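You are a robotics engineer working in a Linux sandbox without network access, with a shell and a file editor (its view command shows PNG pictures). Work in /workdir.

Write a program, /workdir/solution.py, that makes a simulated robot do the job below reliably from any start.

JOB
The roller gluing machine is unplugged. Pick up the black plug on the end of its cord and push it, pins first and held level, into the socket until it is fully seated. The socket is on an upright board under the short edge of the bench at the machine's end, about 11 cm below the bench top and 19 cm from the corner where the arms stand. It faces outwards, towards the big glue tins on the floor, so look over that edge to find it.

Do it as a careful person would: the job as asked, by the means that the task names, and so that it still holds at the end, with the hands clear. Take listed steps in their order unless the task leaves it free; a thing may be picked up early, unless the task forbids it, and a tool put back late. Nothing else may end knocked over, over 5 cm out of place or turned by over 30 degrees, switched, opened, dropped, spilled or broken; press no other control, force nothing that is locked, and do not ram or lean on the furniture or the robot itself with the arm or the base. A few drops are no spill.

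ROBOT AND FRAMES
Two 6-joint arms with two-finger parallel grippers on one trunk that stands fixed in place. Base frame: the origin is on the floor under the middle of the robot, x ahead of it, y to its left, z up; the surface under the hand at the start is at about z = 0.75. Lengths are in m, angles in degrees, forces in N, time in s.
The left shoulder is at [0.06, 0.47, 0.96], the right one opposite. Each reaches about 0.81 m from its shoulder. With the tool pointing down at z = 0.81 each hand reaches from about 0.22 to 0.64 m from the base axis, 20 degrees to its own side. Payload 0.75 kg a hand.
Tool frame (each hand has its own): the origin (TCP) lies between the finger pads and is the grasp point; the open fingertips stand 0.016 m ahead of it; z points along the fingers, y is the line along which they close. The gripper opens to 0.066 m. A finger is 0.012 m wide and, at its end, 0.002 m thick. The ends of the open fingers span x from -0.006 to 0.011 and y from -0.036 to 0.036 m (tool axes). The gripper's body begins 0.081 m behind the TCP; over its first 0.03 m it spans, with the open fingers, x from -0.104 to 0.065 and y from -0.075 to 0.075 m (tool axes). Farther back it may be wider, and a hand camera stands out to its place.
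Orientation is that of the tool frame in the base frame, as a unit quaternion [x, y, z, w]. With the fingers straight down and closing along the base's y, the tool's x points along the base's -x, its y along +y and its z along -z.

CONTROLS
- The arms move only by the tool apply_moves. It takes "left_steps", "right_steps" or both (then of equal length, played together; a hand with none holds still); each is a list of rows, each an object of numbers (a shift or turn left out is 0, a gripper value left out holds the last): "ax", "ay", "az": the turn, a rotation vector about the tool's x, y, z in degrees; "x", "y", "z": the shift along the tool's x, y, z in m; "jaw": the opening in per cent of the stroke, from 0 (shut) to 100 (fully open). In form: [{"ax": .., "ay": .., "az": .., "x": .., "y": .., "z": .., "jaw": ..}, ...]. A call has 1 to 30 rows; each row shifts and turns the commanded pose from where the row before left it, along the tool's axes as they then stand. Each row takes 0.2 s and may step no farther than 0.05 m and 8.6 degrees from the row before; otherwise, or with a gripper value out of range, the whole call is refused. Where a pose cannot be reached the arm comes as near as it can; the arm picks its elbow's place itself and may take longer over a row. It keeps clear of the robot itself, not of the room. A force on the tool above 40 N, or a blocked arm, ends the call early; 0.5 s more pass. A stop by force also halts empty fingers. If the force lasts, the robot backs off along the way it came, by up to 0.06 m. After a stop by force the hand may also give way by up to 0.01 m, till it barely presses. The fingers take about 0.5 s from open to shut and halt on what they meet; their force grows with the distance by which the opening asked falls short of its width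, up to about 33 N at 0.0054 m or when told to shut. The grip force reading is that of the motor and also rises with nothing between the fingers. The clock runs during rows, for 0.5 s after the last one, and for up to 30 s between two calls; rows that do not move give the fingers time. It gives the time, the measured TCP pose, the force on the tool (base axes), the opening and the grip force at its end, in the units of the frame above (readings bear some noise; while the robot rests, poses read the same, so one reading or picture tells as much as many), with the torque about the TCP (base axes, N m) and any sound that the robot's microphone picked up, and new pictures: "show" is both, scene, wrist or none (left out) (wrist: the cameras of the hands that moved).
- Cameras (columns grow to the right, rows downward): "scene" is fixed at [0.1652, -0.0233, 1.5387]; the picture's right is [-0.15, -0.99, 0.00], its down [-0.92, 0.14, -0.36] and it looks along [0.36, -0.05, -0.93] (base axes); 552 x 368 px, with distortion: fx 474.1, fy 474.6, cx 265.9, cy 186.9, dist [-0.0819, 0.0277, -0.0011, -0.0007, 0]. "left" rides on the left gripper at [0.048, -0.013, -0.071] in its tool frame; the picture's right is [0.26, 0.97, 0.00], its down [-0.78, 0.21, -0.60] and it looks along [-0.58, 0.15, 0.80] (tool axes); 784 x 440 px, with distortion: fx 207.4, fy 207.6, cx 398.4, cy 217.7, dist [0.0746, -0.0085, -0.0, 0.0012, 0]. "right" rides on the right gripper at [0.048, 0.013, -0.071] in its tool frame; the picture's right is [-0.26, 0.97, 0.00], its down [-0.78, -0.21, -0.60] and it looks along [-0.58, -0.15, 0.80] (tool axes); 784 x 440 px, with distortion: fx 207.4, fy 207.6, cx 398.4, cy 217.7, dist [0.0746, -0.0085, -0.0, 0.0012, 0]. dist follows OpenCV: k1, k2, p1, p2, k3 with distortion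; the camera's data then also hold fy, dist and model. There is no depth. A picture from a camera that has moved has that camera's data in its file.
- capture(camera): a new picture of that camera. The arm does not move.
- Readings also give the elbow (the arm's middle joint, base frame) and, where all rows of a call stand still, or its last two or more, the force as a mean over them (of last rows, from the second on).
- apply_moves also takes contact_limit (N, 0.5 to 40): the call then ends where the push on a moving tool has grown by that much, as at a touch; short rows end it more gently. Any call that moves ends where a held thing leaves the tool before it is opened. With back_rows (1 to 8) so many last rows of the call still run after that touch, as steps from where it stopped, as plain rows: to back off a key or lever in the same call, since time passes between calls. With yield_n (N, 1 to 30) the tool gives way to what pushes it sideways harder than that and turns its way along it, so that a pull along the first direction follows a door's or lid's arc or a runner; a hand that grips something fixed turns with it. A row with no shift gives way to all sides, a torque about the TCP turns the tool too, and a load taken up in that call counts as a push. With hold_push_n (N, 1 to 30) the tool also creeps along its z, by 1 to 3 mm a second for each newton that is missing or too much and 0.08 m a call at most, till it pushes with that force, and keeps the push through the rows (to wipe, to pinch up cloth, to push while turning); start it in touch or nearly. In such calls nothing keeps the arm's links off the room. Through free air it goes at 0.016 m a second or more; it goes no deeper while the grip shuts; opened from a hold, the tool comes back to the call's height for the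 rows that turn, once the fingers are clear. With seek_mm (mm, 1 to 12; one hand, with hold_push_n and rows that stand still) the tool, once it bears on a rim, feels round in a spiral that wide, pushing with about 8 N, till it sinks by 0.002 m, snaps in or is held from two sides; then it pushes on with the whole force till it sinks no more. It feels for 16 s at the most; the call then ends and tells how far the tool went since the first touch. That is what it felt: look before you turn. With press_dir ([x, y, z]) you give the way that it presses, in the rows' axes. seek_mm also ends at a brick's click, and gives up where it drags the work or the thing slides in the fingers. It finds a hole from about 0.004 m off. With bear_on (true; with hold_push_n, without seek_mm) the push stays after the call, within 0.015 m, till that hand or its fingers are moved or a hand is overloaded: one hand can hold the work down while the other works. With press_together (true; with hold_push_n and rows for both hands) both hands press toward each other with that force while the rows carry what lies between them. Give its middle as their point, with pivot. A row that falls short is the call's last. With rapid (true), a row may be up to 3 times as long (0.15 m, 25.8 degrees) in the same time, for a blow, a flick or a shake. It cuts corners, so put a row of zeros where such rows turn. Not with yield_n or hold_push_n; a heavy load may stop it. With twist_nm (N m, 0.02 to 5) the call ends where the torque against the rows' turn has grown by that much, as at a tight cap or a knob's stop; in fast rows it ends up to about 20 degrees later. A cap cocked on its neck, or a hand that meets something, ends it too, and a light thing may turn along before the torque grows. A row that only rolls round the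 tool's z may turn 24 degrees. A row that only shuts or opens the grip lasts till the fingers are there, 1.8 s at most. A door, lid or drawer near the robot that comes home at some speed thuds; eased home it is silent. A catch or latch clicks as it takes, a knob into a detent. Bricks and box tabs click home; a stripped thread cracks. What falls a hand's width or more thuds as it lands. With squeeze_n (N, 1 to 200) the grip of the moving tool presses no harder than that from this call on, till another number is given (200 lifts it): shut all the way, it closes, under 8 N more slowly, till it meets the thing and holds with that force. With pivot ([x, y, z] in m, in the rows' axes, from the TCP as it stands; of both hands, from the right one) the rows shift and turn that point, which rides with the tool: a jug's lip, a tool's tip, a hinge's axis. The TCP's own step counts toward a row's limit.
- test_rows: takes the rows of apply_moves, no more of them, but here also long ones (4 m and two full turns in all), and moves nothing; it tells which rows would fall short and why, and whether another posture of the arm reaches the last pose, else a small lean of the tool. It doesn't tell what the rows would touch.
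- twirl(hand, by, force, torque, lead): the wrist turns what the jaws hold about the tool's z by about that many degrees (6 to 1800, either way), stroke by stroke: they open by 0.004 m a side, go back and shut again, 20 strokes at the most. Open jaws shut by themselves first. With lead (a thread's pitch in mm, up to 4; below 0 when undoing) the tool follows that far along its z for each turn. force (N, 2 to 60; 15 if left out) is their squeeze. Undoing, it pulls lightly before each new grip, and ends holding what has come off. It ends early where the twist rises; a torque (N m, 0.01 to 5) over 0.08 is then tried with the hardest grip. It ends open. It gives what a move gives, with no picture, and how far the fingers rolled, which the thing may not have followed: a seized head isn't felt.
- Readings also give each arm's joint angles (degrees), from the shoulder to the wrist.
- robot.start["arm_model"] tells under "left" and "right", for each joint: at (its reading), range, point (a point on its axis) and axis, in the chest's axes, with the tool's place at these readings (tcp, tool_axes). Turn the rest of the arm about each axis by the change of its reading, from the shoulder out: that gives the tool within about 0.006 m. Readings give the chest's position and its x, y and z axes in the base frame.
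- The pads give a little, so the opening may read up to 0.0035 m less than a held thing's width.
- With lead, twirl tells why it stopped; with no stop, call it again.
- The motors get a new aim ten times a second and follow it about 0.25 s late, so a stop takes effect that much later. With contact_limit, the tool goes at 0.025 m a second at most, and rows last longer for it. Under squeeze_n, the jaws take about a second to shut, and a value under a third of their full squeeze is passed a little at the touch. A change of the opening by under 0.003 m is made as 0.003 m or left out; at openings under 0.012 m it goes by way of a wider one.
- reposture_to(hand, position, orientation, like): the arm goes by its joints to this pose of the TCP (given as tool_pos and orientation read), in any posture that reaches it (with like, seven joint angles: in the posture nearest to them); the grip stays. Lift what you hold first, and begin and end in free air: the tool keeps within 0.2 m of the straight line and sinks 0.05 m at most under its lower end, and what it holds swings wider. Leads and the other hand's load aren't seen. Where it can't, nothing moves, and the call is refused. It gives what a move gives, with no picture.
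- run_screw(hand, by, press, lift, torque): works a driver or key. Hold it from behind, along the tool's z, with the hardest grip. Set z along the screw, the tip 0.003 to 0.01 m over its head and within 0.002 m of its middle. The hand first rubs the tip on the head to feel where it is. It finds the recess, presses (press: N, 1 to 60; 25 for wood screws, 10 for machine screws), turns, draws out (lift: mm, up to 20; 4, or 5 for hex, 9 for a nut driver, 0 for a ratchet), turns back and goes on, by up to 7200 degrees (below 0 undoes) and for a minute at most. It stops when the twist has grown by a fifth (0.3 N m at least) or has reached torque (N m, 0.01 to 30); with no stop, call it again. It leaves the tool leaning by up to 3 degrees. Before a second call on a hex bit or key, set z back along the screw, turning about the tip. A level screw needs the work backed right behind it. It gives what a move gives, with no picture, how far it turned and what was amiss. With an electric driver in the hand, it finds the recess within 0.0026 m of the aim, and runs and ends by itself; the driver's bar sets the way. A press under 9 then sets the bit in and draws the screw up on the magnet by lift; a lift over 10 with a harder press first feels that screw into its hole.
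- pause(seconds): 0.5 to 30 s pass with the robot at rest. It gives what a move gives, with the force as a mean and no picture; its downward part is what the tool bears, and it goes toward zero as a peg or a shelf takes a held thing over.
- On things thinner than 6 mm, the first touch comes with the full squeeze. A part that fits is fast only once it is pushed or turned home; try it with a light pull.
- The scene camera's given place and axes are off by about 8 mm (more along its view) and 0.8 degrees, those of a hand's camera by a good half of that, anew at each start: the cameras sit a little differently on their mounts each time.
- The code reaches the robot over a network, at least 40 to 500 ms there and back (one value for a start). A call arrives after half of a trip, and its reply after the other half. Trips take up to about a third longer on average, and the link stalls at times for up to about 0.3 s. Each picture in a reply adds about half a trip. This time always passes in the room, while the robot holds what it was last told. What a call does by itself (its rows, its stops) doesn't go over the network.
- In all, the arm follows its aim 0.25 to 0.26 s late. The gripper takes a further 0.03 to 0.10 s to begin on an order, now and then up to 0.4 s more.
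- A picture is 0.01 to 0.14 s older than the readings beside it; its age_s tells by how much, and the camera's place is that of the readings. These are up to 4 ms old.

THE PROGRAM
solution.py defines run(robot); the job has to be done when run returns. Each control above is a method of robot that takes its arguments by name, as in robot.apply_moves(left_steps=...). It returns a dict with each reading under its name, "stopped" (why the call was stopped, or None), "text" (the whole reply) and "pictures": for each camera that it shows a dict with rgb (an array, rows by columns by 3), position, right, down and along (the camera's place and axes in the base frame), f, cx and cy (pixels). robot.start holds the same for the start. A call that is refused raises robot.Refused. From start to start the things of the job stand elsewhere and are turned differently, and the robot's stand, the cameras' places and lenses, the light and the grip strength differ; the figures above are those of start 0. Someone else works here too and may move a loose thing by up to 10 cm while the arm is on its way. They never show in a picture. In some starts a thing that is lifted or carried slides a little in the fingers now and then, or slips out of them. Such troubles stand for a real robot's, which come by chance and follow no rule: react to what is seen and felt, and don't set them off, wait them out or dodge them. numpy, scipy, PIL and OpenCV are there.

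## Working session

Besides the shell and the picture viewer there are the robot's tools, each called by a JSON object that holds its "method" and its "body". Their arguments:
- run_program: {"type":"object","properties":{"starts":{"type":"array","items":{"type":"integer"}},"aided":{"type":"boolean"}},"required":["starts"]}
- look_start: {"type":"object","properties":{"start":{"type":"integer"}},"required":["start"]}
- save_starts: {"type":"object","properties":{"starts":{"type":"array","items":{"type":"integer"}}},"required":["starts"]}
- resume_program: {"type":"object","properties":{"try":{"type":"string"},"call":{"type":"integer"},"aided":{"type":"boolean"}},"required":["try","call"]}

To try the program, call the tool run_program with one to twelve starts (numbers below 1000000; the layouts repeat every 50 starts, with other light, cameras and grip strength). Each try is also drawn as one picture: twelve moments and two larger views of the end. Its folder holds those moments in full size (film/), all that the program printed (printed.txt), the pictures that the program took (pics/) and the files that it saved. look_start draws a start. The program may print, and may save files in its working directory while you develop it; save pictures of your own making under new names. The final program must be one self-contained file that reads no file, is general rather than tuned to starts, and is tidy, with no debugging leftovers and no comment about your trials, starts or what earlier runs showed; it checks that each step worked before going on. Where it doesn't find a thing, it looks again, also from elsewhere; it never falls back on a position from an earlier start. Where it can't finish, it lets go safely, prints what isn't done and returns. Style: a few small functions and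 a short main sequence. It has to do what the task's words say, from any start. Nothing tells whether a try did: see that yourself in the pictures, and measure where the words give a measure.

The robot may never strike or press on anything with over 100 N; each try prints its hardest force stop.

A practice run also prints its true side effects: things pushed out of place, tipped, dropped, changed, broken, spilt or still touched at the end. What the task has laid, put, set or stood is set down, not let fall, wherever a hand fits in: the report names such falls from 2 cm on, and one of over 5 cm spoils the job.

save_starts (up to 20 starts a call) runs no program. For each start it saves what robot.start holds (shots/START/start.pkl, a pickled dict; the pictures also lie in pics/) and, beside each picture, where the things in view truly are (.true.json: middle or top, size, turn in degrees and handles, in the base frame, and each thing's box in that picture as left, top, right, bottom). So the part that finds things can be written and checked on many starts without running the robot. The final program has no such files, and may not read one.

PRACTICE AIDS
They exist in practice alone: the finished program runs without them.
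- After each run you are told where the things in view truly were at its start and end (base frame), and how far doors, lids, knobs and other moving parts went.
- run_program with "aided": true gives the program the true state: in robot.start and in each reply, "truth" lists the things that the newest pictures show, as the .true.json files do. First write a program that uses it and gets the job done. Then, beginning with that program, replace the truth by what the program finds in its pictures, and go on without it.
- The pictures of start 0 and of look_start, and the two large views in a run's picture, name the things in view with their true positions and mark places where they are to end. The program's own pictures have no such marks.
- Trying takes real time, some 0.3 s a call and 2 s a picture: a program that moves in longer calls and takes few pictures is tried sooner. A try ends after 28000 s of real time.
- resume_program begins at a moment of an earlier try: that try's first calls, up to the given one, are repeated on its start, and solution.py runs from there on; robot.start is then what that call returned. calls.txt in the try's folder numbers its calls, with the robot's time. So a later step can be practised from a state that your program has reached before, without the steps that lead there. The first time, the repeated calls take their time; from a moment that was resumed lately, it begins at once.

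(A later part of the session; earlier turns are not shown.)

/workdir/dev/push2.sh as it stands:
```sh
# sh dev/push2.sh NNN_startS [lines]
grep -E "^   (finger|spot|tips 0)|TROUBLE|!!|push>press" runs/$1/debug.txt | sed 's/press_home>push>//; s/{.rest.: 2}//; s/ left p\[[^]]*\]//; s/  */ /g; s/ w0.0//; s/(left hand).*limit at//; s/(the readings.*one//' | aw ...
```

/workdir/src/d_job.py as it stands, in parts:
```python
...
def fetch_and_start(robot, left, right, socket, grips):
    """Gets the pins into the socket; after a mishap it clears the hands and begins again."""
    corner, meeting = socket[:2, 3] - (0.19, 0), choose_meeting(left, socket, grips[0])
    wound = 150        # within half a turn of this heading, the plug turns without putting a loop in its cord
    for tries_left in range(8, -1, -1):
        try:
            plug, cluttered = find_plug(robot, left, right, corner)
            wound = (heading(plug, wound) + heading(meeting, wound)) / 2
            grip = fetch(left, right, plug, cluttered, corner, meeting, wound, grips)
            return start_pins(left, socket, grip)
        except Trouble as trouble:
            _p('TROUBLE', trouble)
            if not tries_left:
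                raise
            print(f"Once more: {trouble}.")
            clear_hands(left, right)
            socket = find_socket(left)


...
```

View /workdir/runs/068_start359/film.png

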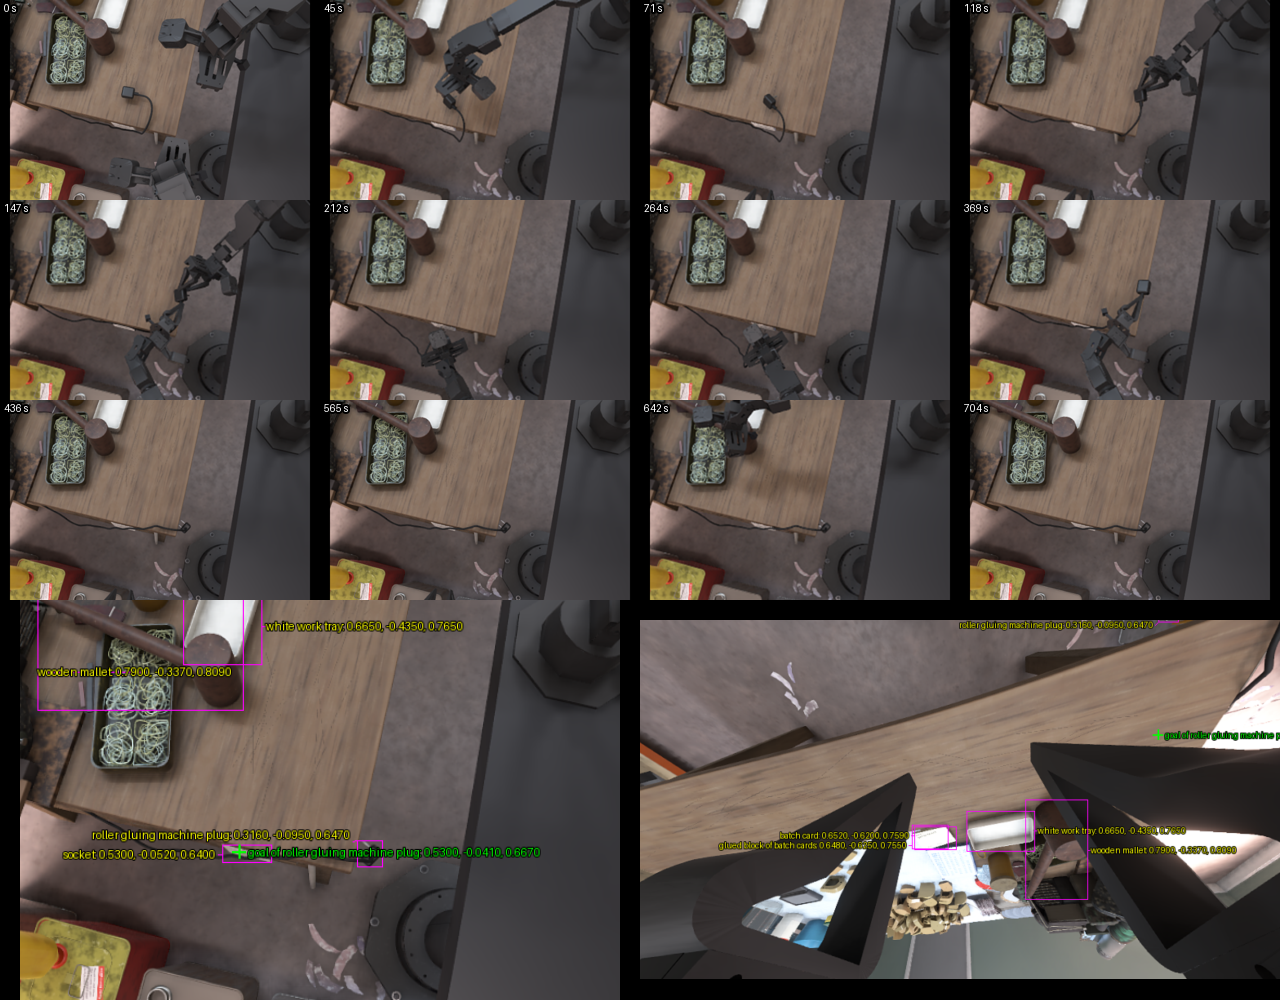

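```bash
cd /workdir && for r in 068_start309 067_start309 068_start459 067_start459; do echo $r; sh dev/push2.sh $r 12 | grep finger | sed 's/ c[0-9]* press//' | cut -c1-170; done
```

```text
068_start309
 finger 6 [-2.7 1.9 36.7 3. -1.1 1.1]  q[ 45.4 69.9 65.5 90.4 4.9 -127.7] lag[ 1. -0. -0.4 1.3 0.8 -1.5] F[-3.1 9.4 13.8] 
 finger 12 [-1.9 2.8 36.2 2.7 -0.9 1.2]  q[ 45.4 70.2 64.8 84.4 6.3 -122.1] lag[ 1.7 -0.4 -0.3 6.2 0.9 -6.2] F[-3.5 13.4 14.8] 
 finger 17 [-4.6 3.6 32.4 2.4 0.3 1.7]  q[ 45.3 70.5 64.1 83.1 6.2 -120.6] lag[ 2.8 -0.6 -0.9 1.8 1.3 -1.8] F[-3. 19.3 18.2] 
 finger 20 [-2.3 3. 31.3 2.2 0.1 1.6]  q[ 45.4 70.7 63.8 82.1 6.2 -119.7] lag[ 3.3 -0.7 -1. 1.5 1.4 -1.2] F[-2.8 21.5 19.4] 
 finger 22 [-2. 2.5 29.9 2.1 0.2 1.5]  q[ 45.4 70.8 63.4 79.5 6.4 -116.9] lag[ 3.7 -0.9 -1. 3.2 1.3 -3. ] F[-2.7 24.4 19.5] 
 finger 24 [-1.5 2.8 29.5 2.1 0.1 1.7]  q[ 45.4 70.8 63.4 80.8 6.3 -118.1] lag[ 4.1 -0.9 -0.3 -0.7 1.4 0.9] F[ 4.2 19.3 8.9] 
 finger 26 [-1.2 2.6 29.5 2. 0.1 1.6]  q[ 45.5 70.9 63.4 79. 6.5 -116.1] lag[ 4.3 -0.9 -0.3 2.3 1.4 -2.3] F[ 5.7 18.7 6.2] 
 finger 28 [-2.8 3.3 28.5 2. 0.2 1.9]  q[ 45.4 70.9 63.3 77.9 6.5 -114.9] lag[ 4.8 -1. -0.6 1.6 1.4 -1.6] F[ 6.9 19.1 4. ] 
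 finger 30 [-2.7 3.9 29.1 2. 0.1 2. ]  q[ 45.5 70.9 63.3 76.4 6.7 -113.5] lag[ 5. -0.9 -0.6 2. 1.3 -1.9] F[ 5.8 21.3 7.2] 
067_start309
 finger 6 [-0.4 0.7 35.9 3.8 -2.3 0.8]  q[ 45.5 69.9 64.5 58.5 5.7 -95.8] lag[ 0.6 -0.1 0.1 0.1 0.1 0.1] F[-0.9 3.8 2.7] 
 finger 12 [-3.7 1.1 32.1 3.6 -0.8 1.5]  q[ 45.5 70.2 63.8 59.6 6. -96.9] lag[ 1.7 -0.3 -0.4 -0.4 0.6 0.5] F[-6.4 10.9 15.5] 
 finger 17 [-2.8 0.7 29.8 3.2 -0.6 1.5]  q[ 45.6 70.5 63.2 56.7 6.3 -93.7] lag[ 2.5 -0.5 -0.5 3.5 0.6 -3.5] F[-7.6 16.3 16.6] 
 finger 20 [-2.8 0.6 27.6 3. -0.6 1.7]  q[ 45.6 70.7 62.7 57. 6.4 -93.9] lag[ 3.1 -0.7 -0.8 0.4 0.6 -0.3] F[-8. 19.3 19. ] 
 finger 22 [-1.6 0. 26.3 2.8 -0.7 1.6]  q[ 45.7 70.8 62.5 57.9 6.5 -94.9] lag[ 3.5 -0.9 -0.9 -0.2 0.6 0.4] F[-8.5 20.9 19.6] 
 finger 24 [-1.7 0. 25.1 2.7 -0.5 1.5]  q[ 45.7 70.9 62. 55.1 6.6 -92. ] lag[ 3.8 -1. -0.8 3.5 0.3 -3.3] F[-5.5 21.2 17.8] 
 finger 26 [-1. -0.9 23.8 2.7 -0.5 1.5]  q[ 45.9 71.1 61.7 52.2 6.7 -88.8] lag[ 4.1 -1.1 -0.8 3.6 0.2 -3.6] F[-6.4 22.5 16.9] 
068_start459
 finger 6 [-0.7 -0.4 38.3 3.6 -1.4 1.6]  q[ 45.6 69.2 66.1 83. 3.6 -119. ] lag[ 0.9 0.5 -0.6 -1.3 0.6 0.9] F[-2.4 6.9 12.8] 
 finger 12 [-0.2 -0.2 37.1 3.6 -1.6 1.4]  q[ 45.7 69.5 65.8 82.3 3.7 -118.2] lag[ 1.7 0.2 -0.9 0.9 1.1 -1.3] F[-2.2 12.3 16.4] 
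 finger 17 [-1.2 1.6 36.3 3.6 -1.6 1.5]  q[ 45.9 69.9 65.2 82.7 4.8 -118.8] lag[ 2. -0. -1.1 -0.3 1.5 -0.1] F[-2.5 14.5 16.7] 
 finger 20 [-4.3 1.6 30.7 3. -0.5 1.8]  q[ 46. 70. 64.9 84.9 3.9 -120.4] lag[ 3.3 -0.1 -1.6 -1.8 1. 1.5] F[ 0.2 20. 18.7] 
 finger 22 [-1.3 1.2 31.2 2.9 -1.5 1.4]  q[ 45.9 70.3 64.4 84.2 4.5 -120. ] lag[ 3.2 -0.4 -1.3 0.8 1.6 -1. ] F[-1.9 21.4 20.4] 
 finger 24 [-1.4 1.2 29. 2.6 -0.9 1.4]  q[ 45.9 70.4 64.1 80.9 4.6 -116.9] lag[ 3.6 -0.5 -1.7 3.6 1.8 -3.6] F[-2. 22.5 20.1] 
 finger 26 [-1.2 1.3 28.6 2.7 -0.7 1.4]  q[ 45.8 70.5 63.8 75.7 5.3 -111.6] lag[ 4. -0.5 -0.8 5.5 1.5 -5.7] F[ 1.1 20.3 15.5] 
 finger 28 [-1.8 1.4 27.7 2.6 -0.4 1.9]  q[ 45.8 70.5 63.7 72.8 5.4 -108.6] lag[ 4.4 -0.5 -1.2 3.4 1.3 -3.5] F[-0.5 22.8 18.3] 
 finger 30 [-2. 1.9 28.2 2.8 -0.4 2.1]  q[ 45.8 70.5 63.8 73.3 5.4 -109.3] lag[ 4.7 -0.5 -1.4 -0.1 1.4 0.2] F[ 1. 22.9 16.9] 
067_start459
 finger 6 [-0.2 -2.2 37.9 4. -3.2 -0.3]  q[ 46.4 69.7 64.9 26.1 3.4 -62.8] lag[ 0.7 0.3 -0.3 2.3 -0.1 -2.4] F[-12.5 7.9 12.2] 
 finger 12 [-1.1 -0.4 34.7 4.1 -2.8 -0. ]  q[ 46.6 69.8 64.1 26. 3.9 -62.4] lag[ 1.7 0.1 -0.5 0.7 -0.3 -0.9] F[-13.9 11.8 13.2] 
 finger 17 [-0. -3. 31.1 3.7 -2.8 -0. ]  q[ 46.7 70.2 63.3 24. 4. -60.4] lag[ 2.5 -0.2 -0.8 2.5 -0.2 -2.5] F[-18. 19.1 16.8] 
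 finger 20 [ 1.1 -3.5 28.7 3.5 -2.8 -0.2]  q[ 46.7 70.5 62.7 25.5 4.2 -61.5] lag[ 3.2 -0.5 -0.9 -0.9 -0.5 0.6] F[-16.2 18.9 15.6] 
 finger 22 [ 2. -4. 26.7 3.1 -2.9 -0.1]  q[ 46.7 70.6 62.4 25.5 4.3 -61.7] lag[ 3.5 -0.6 -1.2 0.5 -0.2 -0.5] F[-18.4 22.8 16. ] 
 finger 24 [ 2.5 -4.3 25.8 3.1 -2.7 -0.2]  q[ 46.7 70.7 62. 22.8 4.8 -58.8] lag[ 3.9 -0.8 -1.1 3.4 -0.6 -3.4] F[-19.2 25.6 15.5] 
```

```bash
cd /workdir && cat dev/ins.sh; sh dev/ins.sh 068_start359 | cut -c1-150 | head -70
```

```text
# compact insertion trace: sh dev/ins.sh RUN [lines]
grep "start_pins\|   tips\|   held\|TROUBLE\|   force" runs/$1/debug.txt | grep -v '#' | sed 's/fetch_and_start>//; s/start_pins>//; s/>reach>lead_to//; s/slide_in>urge>//; s/{.*//; s/ left p\[[^]]*\]//; s/lag\[[^]]*\]//; s/  */ /g' | awk '/^ c[0-9]/{printf "\n%s",$0;next}{printf " |%s",$0}' | cut -c1-190 | head -${2:-60}
 |TROUBLE the plug left the right hand | held [ 2.5 1.2 -4.7 4.1 -0.2 -1.2]
 c81 reach>lead_to q[ 47. 64.2 51.6 90.3 72. 143.1] w9.7 F[ 11.1 -10.5 -9.5] 
 c83 reach>lead_to q[ 42.6 32.8 90.6 91.3 9.4 -96.6] w9.5 F[ 11.4 -11.5 -11.1]  | held [ 2.9 1.2 -4.3 -0.1 7.8 -1. ]
 c85 go q[ 41.8 53.8 84.5 108.4 6.3 -114.7] w9.5 F[-6.6 5.9 10.4]  | tips [-18.4 -41. 60.9 -0.6 2.7 4.2] T60/91
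 c87 go q[ 43.8 62.2 73.5 110. 4. -118.3] w9.5 F[-2.7 7.4 12. ]  | tips [ -6.7 -11.6 25. 0.2 4.6 0.7] T24/90
 c89 go q[ 44.6 64.9 69.4 103.6 2.5 -110.8] w9.5 F[-3. 7.6 12.9]  | tips [ 0.1 -3.3 13.7 -0.3 3.7 -0.2] T13/90
 c91 line_up>go q[ 45.1 66.4 67.6 101.5 2.2 -108.5] w9.5 F[-2.4 5.6 12.5]  | tips [-0.1 1.3 8.6 -0.4 3.8 -0.5] T8/90
 c93 line_up>go q[ 45.6 66.8 67. 103.1 1.7 -109.7] w9.5 F[-1.8 6.1 12.8]  | tips [ 0.4 1.4 5.8 -0.5 3.9 -0.7] T5/91
 c95 line_up>go q[ 46. 66.9 66.6 107.9 1.3 -114.4] w9.5 F[-2.6 5. 13. ]  | tips [ 2.4 -1. 4. -0.4 3.3 -1.1] T3/91
 c97 line_up>go q[ 46. 67.1 66.4 96.2 1.5 -103.1] w9.5 F[-1.7 3.5 11.4]  | tips [-3.2 1.8 1.5 -0.9 4.6 -1.2] T0/90
 c99 line_up>go q[ 46.4 67.2 66. 97.6 1.1 -104.5] w9.5 F[-2.2 5. 12.5]  | tips [-0.2 -0.9 2.4 -1.9 0. -2.1] T-1/90
 c101 line_up>go q[ 45.5 67.7 65.1 99.3 2.7 -109.4] w9.5 F[-2.4 5.6 13.5]  | tips [ 0.4 0.5 0.2 -2. -3.5 -4.1] T-3/90
 c103 line_up>go q[ 44.4 68.3 64.2 93.5 6.4 -108.6] w9.5 F[-2.1 0.7 2.9]  | tips [ 0.5 1.1 0.1 -1.9 1.7 -5.7] T-3/89
 c105 line_up>go q[ 44. 68.4 64.4 89.3 7.5 -105.4] w9.5 F[ 6. -8.2 -18.7]  | tips [-1.4 3.3 2.6 -2.6 3.4 -5.7] T1/90
 c107 line_up>go q[ 43.9 68.3 64.3 88.5 8.2 -105.1] w9.5 F[-0.4 -0.9 -9. ]  | tips [-1.1 0.6 2.8 -2.7 3.8 -5.9] T0/90
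 c109 line_up>go q[ 43.8 68.4 64.1 86.7 8.3 -103.1] w9.5 F[-6.6 4.8 11.3]  | tips [-1.1 1.2 3.4 -2.3 3.9 -5.5] T0/89
 c111 press q[ 43.8 68.6 63.5 85.2 8.7 -102. ] w9.5 F[-3.8 6.2 10.5]  | force 3 | tips [-1. 1.2 2.8 -1.5 4.8 -5.3] T0/88
 c113 press q[ 43.8 68.6 63.1 81.8 8.9 -97.7] w9.5 F[-4.3 8.9 11.4]  | force 5 | tips [-0.5 0.6 2.6 -0.9 4.5 -4.6] T-1/88
 c115 press q[ 43.9 68.8 62.6 78.3 9.5 -93.2] w9.5 F[-3. 8.4 10. ]  | force 7 | tips [-0.4 0.5 0.3 -0.6 3.2 -4.9] T-3/87
 c117 go q[ 42.9 67.3 65.2 78. 9.4 -90.4] w9.5 F[ 8.6 -8.1 -18.2] 
 c118 go q[ 38.2 58.5 72.7 66.1 14.9 -82.5] w9.5 F[ 11.2 -8.5 -15.5]  | tips [ 18.2 -51.9 45.4 -3.9 11.1 -3.9] T45/95
 c120 go q[ 43.1 61.7 74.2 63.1 5.6 -70.4] w9.5 F[-0.4 1.1 5.9]  | tips [-6.7 -9. 32.8 -2.7 2.9 -2. ] T32/94
 c122 go q[ 44.2 65. 68.4 43.5 6.8 -49.5] w9.5 F[-9.7 5.2 11.1]  | tips [-2.2 -4. 15.9 -4. 2.5 -2.2] T15/95
 c124 line_up>go q[ 44.8 67.1 63.1 21.6 11.3 -27.2] w9.5 F[-14.1 10. 9. ]  | tips [-4.5 0.2 5.1 -3.6 2.4 -0.9] T4/94
 c126 line_up>go q[ 44.9 68.1 60.9 16.4 12.8 -22.9] w9.5 F[-16.1 13.7 9.6]  | tips [-1.6 1.8 2.6 -3.4 2.6 -1.1] T2/93
 c128 line_up>go q[ 44.9 68.6 59.3 14.2 14.7 -20.9] w9.5 F[-16.1 14.6 9.5]  | tips [-1.1 1.2 1.9 -2.8 2.8 -0.7] T1/93
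 c130 line_up>go q[ 44.9 69.1 57.6 11.7 16.5 -18.5] w9.5 F[-16.6 15.4 9.6]  | tips [-0.3 1. 0. -2.4 2.7 -0.5] T-1/93
 c132 press q[ 45. 69.2 56.7 9.5 18. -16.4] w9.5 F[-12.6 16.2 6.7]  | force 3 | tips [-0.7 0.1 0.3 -1.6 2.9 -0. ] T-1/92
 c134 press q[ 45.1 69.2 56.4 8.1 18.3 -14.7] w9.5 F[-14.3 19.4 7.4]  | force 5 | tips [-0.7 -0.3 0.1 -0.5 3.2 0.5] T-1/90
 c136 press q[ 45.3 69.2 56.3 6.8 18. -13.1] w9.5 F[-5. 13.2 6.1]  | force 7 | tips [-0.9 -0.5 -0. 1.3 3.8 1.5] T-1/88
 c138 go q[ 44.4 67.4 59.8 5.5 17.1 -10.3] w9.5 F[ 18.3 -17.4 -13.6] 
 c139 go q[ 41.3 56. 75.3 10. 11.2 -17.9] w9.5 F[ 16.5 -12.7 -13.1]  | tips [ 9.9 -47.8 58.4 0.7 2.1 -1. ] T58/90
 c141 go q[ 43.8 62.3 69.7 6.3 9.8 -12.2] w9.5 F[-14. 12.6 7.7]  | tips [ -0.8 -14.3 31.6 -0.4 2. -0.7] T31/91
 c143 go q[45. 65.9 63.5 1.9 13. -7.1] w9.5 F[-13.8 16. 6.8]  | tips [-1.3 -3.4 14.6 -0.5 2.2 -0.3] T14/91
 c145 line_up>go q[45.5 67.7 60.2 -2.2 14.9 -2.8] w9.5 F[-14.1 15.5 8.6]  | tips [ 0.8 1. 9.2 0. 2.2 -0.5] T9/90
 c147 line_up>go q[45.8 68.5 58.3 -3.5 16.6 -1.6] w9.5 F[-15.6 17. 9.8]  | tips [ 0.9 2. 5.9 0.4 2.2 -0.2] T5/90
 c149 line_up>go q[46. 68.6 58. -4. 16.6 -1.1] w9.5 F[-13. 14.6 9. ]  | tips [ 1.1 -0.7 3.3 -0.1 2. -0.7] T2/90
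 c151 line_up>go q[46. 68.9 57.3 -4.2 16.9 -0.9] w9.5 F[-15.2 17.3 8.2]  | tips [ 0.9 0.2 2.3 -0.4 2.1 -0.7] T1/90
 c153 line_up>go q[46.3 69.4 56.5 -4.9 17.2 -0.4] w9.5 F[-16.4 18.8 9.9]  | tips [ 0.7 0.6 -0.9 -0.2 2.5 -1. ] T-2/90
 c155 press q[46.4 69.4 56.3 -6.1 17.5 0.8] w9.5 F[-4.7 9.5 6.9]  | force 3 | tips [ 0.3 0.5 -1. -0.1 2.6 -1. ] T-2/90
 c157 press q[46.6 69.4 56.2 -6.7 17.7 1.5] w9.5 F[-8.5 14.7 8. ]  | force 5 | tips [ 0.1 0. -2.6 -0.6 2.2 -1.8] T-3/90
 c159 press q[46.8 69.5 55.7 -7.3 18. 2.2] w9.5 F[-9.7 20.3 8.3]  | force 7 | tips [ 0. -0.1 -3.4 -0.3 2.1 -1.5] T-4/90
 c161 press q[46.8 69.5 55.8 -8. 18.1 3.1] w9.5 F[-4.3 15.8 7.2]  | force 9 | tips [ 0. -0.2 -3.4 -0.4 1.7 -1.5] T-4/90
 c163 press q[46.9 69.5 55.8 -9.3 18.1 4.6] w9.5 F[8.3 3.6 3.1]  | force 11 | tips [ 0. -0.1 -3.4 -0.3 1.3 -1.5] T-4/90
 c165 press q[47. 69.5 55.6 -9.4 18.6 4.6] w9.5 F[-3. 17.6 7.3]  | force 13 | tips [ 0. -0.2 -3.5 -0.1 0.8 -1.5] T-4/90
 c167 press q[47. 69.5 55.7 -9.9 18.5 5.2] w9.5 F[8.4 4.9 4.5]  | force 15 | tips [-0.1 -0.2 -3.5 -0.1 0.7 -1.4] T-5/89
 c169 press q[47.1 69.4 55.8 -9.9 18.4 5.6] w9.5 F[13.9 1.9 4.5]  | force 18 | tips [ 0. -0.3 -4.2 -0.3 -0.5 -1.4] T-5/90
 c171 press q[ 46.4 69.3 56. -10.3 18.8 5.4] w9.5 F[ 10.4 -12.1 -13.6]  | force -3 | tips [ 4.4 -0.3 3.1 -0.3 0.9 -1.2] T2/90
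 c173 go q[ 45.8 67.6 58.7 -10.4 20. 5.7] w9.5 F[ 16. -17.8 -16.4] 
 c174 go q[42. 56.5 72.6 -0.4 16.3 -8.8] w9.5 F[ 15.6 -15.2 -12. ]  | tips [ 4.1 -44.9 59.3 1.8 5.7 -0.2] T59/89
 c176 go q[43.8 63.3 65.8 -0. 15.8 -8.3] w9.5 F[-12.6 13. 7.4]  | tips [ -1.2 -12.3 32.4 0.6 6.9 -0.2] T32/90
 c178 go q[45. 66.9 60.2 -1. 17.7 -6.7] w9.5 F[-14.9 16.2 8.5]  | tips [-1.8 -2.6 14.8 0.1 7.5 -0.2] T14/90
 c180 line_up>go q[45.3 68.6 57.3 -1.8 18.9 -5.6] w9.5 F[-16.5 16.1 8.6]  | tips [-0.5 1.7 9.1 0. 7.4 -0.1] T8/90
 c182 line_up>go q[45.6 69.2 55.8 -2. 19.7 -5.2] w9.5 F[-15.7 17.1 9.3]  | tips [-0.9 0.2 4.7 -0.2 7.5 -0.2] T4/90
 c184 line_up>go q[45.9 69.8 54.5 -3.5 20.7 -4.2] w9.5 F[-16.5 18.2 7.7]  | tips [-1.7 1.3 2. 0.1 7.9 -0.5] T1/90
 c186 line_up>go q[46.1 69.7 54.9 -3.8 19.3 -3.5] w9.5 F[ 4. -3.2 3.3]  | tips [ 0. -0.4 -0.6 -0.8 7.6 -1.3] T-2/90
 c188 press q[46.1 69.8 54.9 -3.9 19.3 -3.3] w9.5 F[-10.3 15.8 6.4]  | force 3 | tips [-0.3 -0.4 -0.5 -1. 7.8 -1.3] T-2/90
 c190 press q[46.2 69.8 54.9 -5.1 19.2 -2.4] w9.2 F[-7.7 14.5 6.5]  | force 5 | tips [-0. -0.2 -1. -0.7 7.6 -1.8] T-2/90
 c192 press q[46.5 69.8 54.7 -5.8 19.2 -1.4] w9.2 F[-11.1 19.4 7.3]  | force 7 | tips [-0.3 -0.3 -2.8 0.1 6.5 -2.3] T-4/89
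 c194 go q[45.2 68. 57.7 -5.2 20.2 1.8] w9.2 F[ 13.7 -13.7 -14.6] 
```

```bash
cd /workdir && for f in $(grep -l "plug was not found" runs/*/printed.txt runs/*/debug.txt 2>/dev/null | xargs -n1 dirname | sort -u); do echo "$f: $(tr '\n' ' ' < $f/printed.txt | sed 's/Once more: //g; s/the plug //g' | cut -c1-230)"; done; echo; cat runs/0[456]*/printed.txt | grep "Once more" | sort | uniq -c | sort -rn; ls -d runs/0[456]* | wc -l
```

```text
runs/025_start2: the boot was not gripped. was not found. was not found. was not found. was not found. The plug is not seated: was not found. 
runs/032_start9: was not carried. is not where it should be. was not found. is out of reach. is out of reach. The plug is not seated: is out of reach. 
runs/044_start33: left the right hand. had to be stood up first. was not found. is not where it should be. is not where it should be. The plug is not seated: is not where it should be. 
runs/059_start314: the pins did not go into the holes. left the right hand. was not found. is not where it was. is not where it was. was not found. was not found. is not where it was. The plug is not seated: is not where it was. 
runs/068_start359: left the right hand. the pins did not go into the holes. was not found. was not found. was not found. is not where it was. was not found. is not where it was. The plug is not seated: was not found. 

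     22 Once more: the plug left the right hand.
     16 Once more: the plug is not where it was.
     11 Once more: the plug had to be stood up first.
     10 Once more: the plug is not where it should be.
      8 Once more: the plug was not found.
      8 Once more: the pins did not go into the holes.
      7 Once more: the plug is out of reach.
      7 Once more: the plug had to be put within better reach.
      5 Once more: the plug sits askew in the left hand.
      4 Once more: the plug cannot be held square to the socket.
      3 Once more: the plug was not lifted.
      2 Once more: the plug was not carried.
      2 Once more: the boot was not gripped.
      1 Once more: the socket is not where it should be.
      1 Once more: the right hand met something.
174
```

```bash
cd /workdir && cat build.sh && wc -l src/*.py && cat src/c_arm.py
```

```text
#!/bin/sh
cd /workdir; cat src/a_geometry.py src/b_vision.py src/c_arm.py src/d_job.py > solution.py
if [ "$1" = stress ]; then cat src/y_stress.py >> solution.py; fi
if [ "$1" = final ]; then sed -i '/^ *_p(/d' solution.py; cp solution.py /tmp/sol.py; else cat src/z_debug.py >> solution.py; fi
python -c "import ast;ast.parse(open('solution.py').read())"
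  111 src/a_geometry.py
  181 src/b_vision.py
  194 src/c_arm.py
  488 src/d_job.py
    9 src/x_setdown.py
   26 src/x_spots.py
   37 src/y_stress.py
   53 src/z_debug.py
 1099 total


# ---------------------------------------------------------------- moving

STIFFNESS = np.array([2.8, 3.2, 4.0, 1.5, 2.0, 1.0])    # N m for each degree that a joint is off its aim
SAG = np.array([0.1, 0.9, -0.15, 0, 0.25, 0])           # degrees by which a joint rests beyond its aim
FRICTION = np.array([0.25, 1.35, 0.35, 0, 0.4, 0])      # degrees of aim that pass before a bending joint follows
JOINTS = [0, 1, 3, 4, 5, 6]
STRETCHED = 50


class Chain:
    """The kinematics of one arm."""

    def __init__(self, start, side):
        model = start["arm_model"][side]
        chest = pose(np.transpose(start["chest axes"]), start["chest position"])
        self.zero = np.array(model["at"])[JOINTS]
        self.low, self.high = np.array(model["range"])[JOINTS].T
        self.axes = unit(np.array(model["axis"])[JOINTS] @ chest[:3, :3].T)
        self.points = carry(chest, model["point"])[JOINTS]
        self.end = chest @ pose(Rotation.from_matrix(np.transpose(model["tool_axes"])).as_matrix(), model["tcp"])

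    def forward(self, joints):
        """The tool's pose and the Jacobian."""
        link, axes, points = np.eye(4), [], []
        spins = Rotation.from_rotvec(self.axes * (joints - self.zero)[:, None], degrees=True).as_matrix()
        for axis, point, spin in zip(self.axes, self.points, spins):
            axes.append(link[:3, :3] @ axis)
            points.append(carry(link, point))
            link = link @ pose(spin, point - spin @ point)
        tool = link @ self.end
        return tool, np.vstack([np.cross(axes, tool[:3, 3] - points).T, np.transpose(axes)])

    def solve(self, goal, joints):
        """The joints near the given ones that put the tool at goal, or None."""
        for _ in range(60):
            tool, jac = self.forward(joints)
            miss = np.r_[goal[:3, 3] - tool[:3, 3], Rotation.from_matrix(goal[:3, :3] @ tool[:3, :3].T).as_rotvec()]
            if np.abs(miss).max() < 1e-5:
                return joints
            step = np.degrees(np.linalg.solve(jac.T @ jac + 1e-5 * np.eye(6), jac.T @ miss))
            joints = joints + step * min(1, 20 / np.abs(step).max())
            joints[2] = max(joints[2], 3)
        return None

    def postures(self, goal):
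        """All elbow-up postures for goal within the joints' ranges."""
        here, there = (np.degrees(np.arctan2(*(at[:3, 3] - self.points[0])[1::-1])) for at in (self.end, goal))
        first = self.solve(goal, np.array([self.zero[0] + self.axes[0, 2] * (there - here), 40, 70, 0, 50, 0]))
        if first is None:
            return []
        both = [first, first * (1, 1, 1, 1, -1, 1) + (0, 0, 0, 180, 0, 180)]
        both = [(joints + 180) % 360 - 180 for joints in both]
        return [joints for joints in both if np.all((self.low < joints) & (joints < self.high))]


class Trouble(Exception):
    """A step did not work."""


def insist(worked, otherwise):
    if not worked:
        raise Trouble(otherwise)


class Arm(Chain):
    """One arm: moves planned in its joints, with their friction allowed for, and its hand's camera."""

    def __init__(self, robot, side):
        super().__init__(robot.start, side)
        self.robot, self.side = robot, side
        self.lead = np.array([FRICTION, -FRICTION]) - SAG
        self.mount, self.mount_score, self.brightest = None, 0, robot.start["pictures"][side]["rgb"]
        self.held, self.first_held, self.taken_at, self.other, self.clicked = None, None, None, None, False
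        self.halt(robot.start)

    def note(self, reply):
        self.reply = reply
        axes = Rotation.from_quat(reply[self.side + "_orientation"]).as_matrix()
        self.tool = pose(axes, reply[self.side + "_tool_pos"])
        self.width = reply[self.side + "_width"]
        angles = np.array(reply[self.side + "_joint angles"], float)[JOINTS]
        joints = self.solve(self.tool, angles)
        self.joints = angles if joints is None else joints

    def halt(self, reply):
        """At the start and after a stop of either arm, the rows count from where the tool stands, or as near as
        the joints' ranges allow."""
        self.note(reply)
        self.sent = self.joints
        if np.any(self.joints > self.high):
            self.sent = self.nearest(self.tool, np.eye(4), np.minimum(self.joints, self.high))

    def nearest(self, goal, held, joints, damping=0.1):
        """The joints near the given ones that bring what the tool holds nearest to goal, its place before its turn."""
        def misses(trial):
            miss = between(goal, self.forward(trial)[0] @ held)
            return np.r_[3 * miss[:3] / MM, miss[3:], damping * (trial - joints)]

        low, high = self.low + 0.4, np.maximum(joints, self.high - 0.05 - np.maximum(self.lead[0], 0.2)) + 1e-6
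        return least_squares(misses, np.clip(joints, low, high), bounds=(low, high), xtol=1e-6).x

    def drive(self, aims, jaw=None, rest=0, stride=0.04, **options):
        """Leads the joints' aims straight to new ones; tells whether the move ran to its end."""
        aims = np.clip(aims, self.low + 0.05, self.high - 0.05)
        for count in itertools.count(1):
            path = [self.forward(joints)[0] for joints in np.linspace(self.sent, aims, count + 1)]
            steps = np.array([between(a, b) for a, b in zip(path, path[1:])])
            if np.all(np.linalg.norm(steps.reshape(-1, 2, 3), axis=2) < (stride, 7.5)):
                break
        rows = [dict(zip(("x", "y", "z", "ax", "ay", "az"), map(float, step))) for step in steps] + [{}] * rest
        if jaw is not None:
            rows[0]["jaw"] = jaw
        for part in np.array_split(rows, (len(rows) + 29) // 30):
            self.note(self.robot.apply_moves(**{self.side + "_steps": list(part)}, **options))
            self.clicked |= "snap" in str(self.reply.get("heard"))
            if self.reply["stopped"]:
                self.other.halt(self.reply)
            if self.reply["stopped"] or "out of reach" in self.reply["text"]:
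                self.halt(self.reply)
                return False
        self.sent = aims
        return True

    def lead_to(self, joints, **options):
        """One move to these joints, aiming past them by what each joint is known to lag."""
        before, miss = self.joints, joints - self.joints
        there = np.abs(miss) < np.minimum(FRICTION, 0.08)
        done = self.drive(np.where(there, self.sent, joints + np.where(miss > 0, *self.lead)), **options)
        lag = np.clip(self.sent - self.joints, -2 * FRICTION - SAG, 2 * FRICTION - SAG)
        for lead, way in zip(self.lead, (1, -1)) if done else ():
            followed = way * (self.joints - before) > 0.1
            learnt = np.where(followed, (lead + lag) / 2, way * np.maximum(way * lead, way * lag))
            lead[:] = np.where(way * miss > 0.08, learnt, lead)
        return done

    def reach(self, joints, within=1.0, **options):
        """Moves to these joints and, given a tolerance (m), corrects till the tool rests that near.
        With the elbow nearly straight, friction alone can read as a blow, so it goes on there while it gains ground."""
        to_go = np.inf
        for _ in range(5):
            done = self.lead_to(joints, **options)
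            off = np.linalg.norm(between(self.tool, self.forward(joints)[0])[:3])
            before, to_go = to_go, np.abs(joints - self.joints)[:3].sum()
            if off < within if done else self.joints[2] > STRETCHED or to_go > before - 0.5:
                break
        return done or off < 0.004

    def go(self, goal, held=np.eye(4), near=None, damping=0.1, **options):
        """Moves what the tool holds to goal, in the posture that it has or in one near the given joints."""
        return self.reach(self.nearest(goal, held, self.joints if near is None else near, damping), **options)

    def press(self, goal, held, force):
        """Aims the joints so that what the tool holds, held up short of goal, pushes with the force (N)."""
        joints = self.nearest(goal, held, self.joints, 0.5)
        tool, jac = self.forward(joints)
        torques = jac.T @ np.r_[force, np.cross(tool[:3, :3] @ held[:3, 3], force)]
        onward = self.nearest(shift(*0.005 * unit(force)) @ goal, held, joints, 0.5) - joints
        return self.drive(joints + np.where(onward > -0.02, *self.lead) + torques / STIFFNESS, rest=2)

    def relax(self):
        return self.drive(self.joints - SAG, rest=1)

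    def grip(self, jaw):
        self.drive(self.sent, jaw=jaw, rest=2)
        self.held = None

    def take(self, held, narrowest, widest):
        """Shuts the fingers on a thing at this pose in the tool's frame; tells whether they met it."""
        self.grip(0)
        if narrowest < self.width < widest:
            self.held, self.first_held, self.taken_at, self.clicked = held, held, self.joints, False
        return self.holds()

    def holds(self):
        return self.held is not None and self.width > 0.006

    def look(self, calibrate=False):
        """A picture from the hand. The open fingertips show how the camera really sits on the hand;
        each pixel's brightest value over all such pictures sets them off against a light ground."""
        self.drive(self.sent, show="wrist")
        picture = self.reply["pictures"][self.side]
        view = View(picture)
        if calibrate:
            self.brightest = np.maximum(self.brightest, picture["rgb"])
            tips = View({**picture, "rgb": self.brightest})
            score, seen = tips.find(finger_shape(self.width, -20), self.tool, 0.018, (0.3, 0.3, 0.3))
            if score > self.mount_score:
                self.mount, self.mount_score = inv(seen) @ view.place, score
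        if self.mount is not None:
            view.place = self.tool @ self.mount
        view.hidden = view.cover([carry(self.tool, part) for part in fingers(self.width, 16, -60)], 3)
        return view
```

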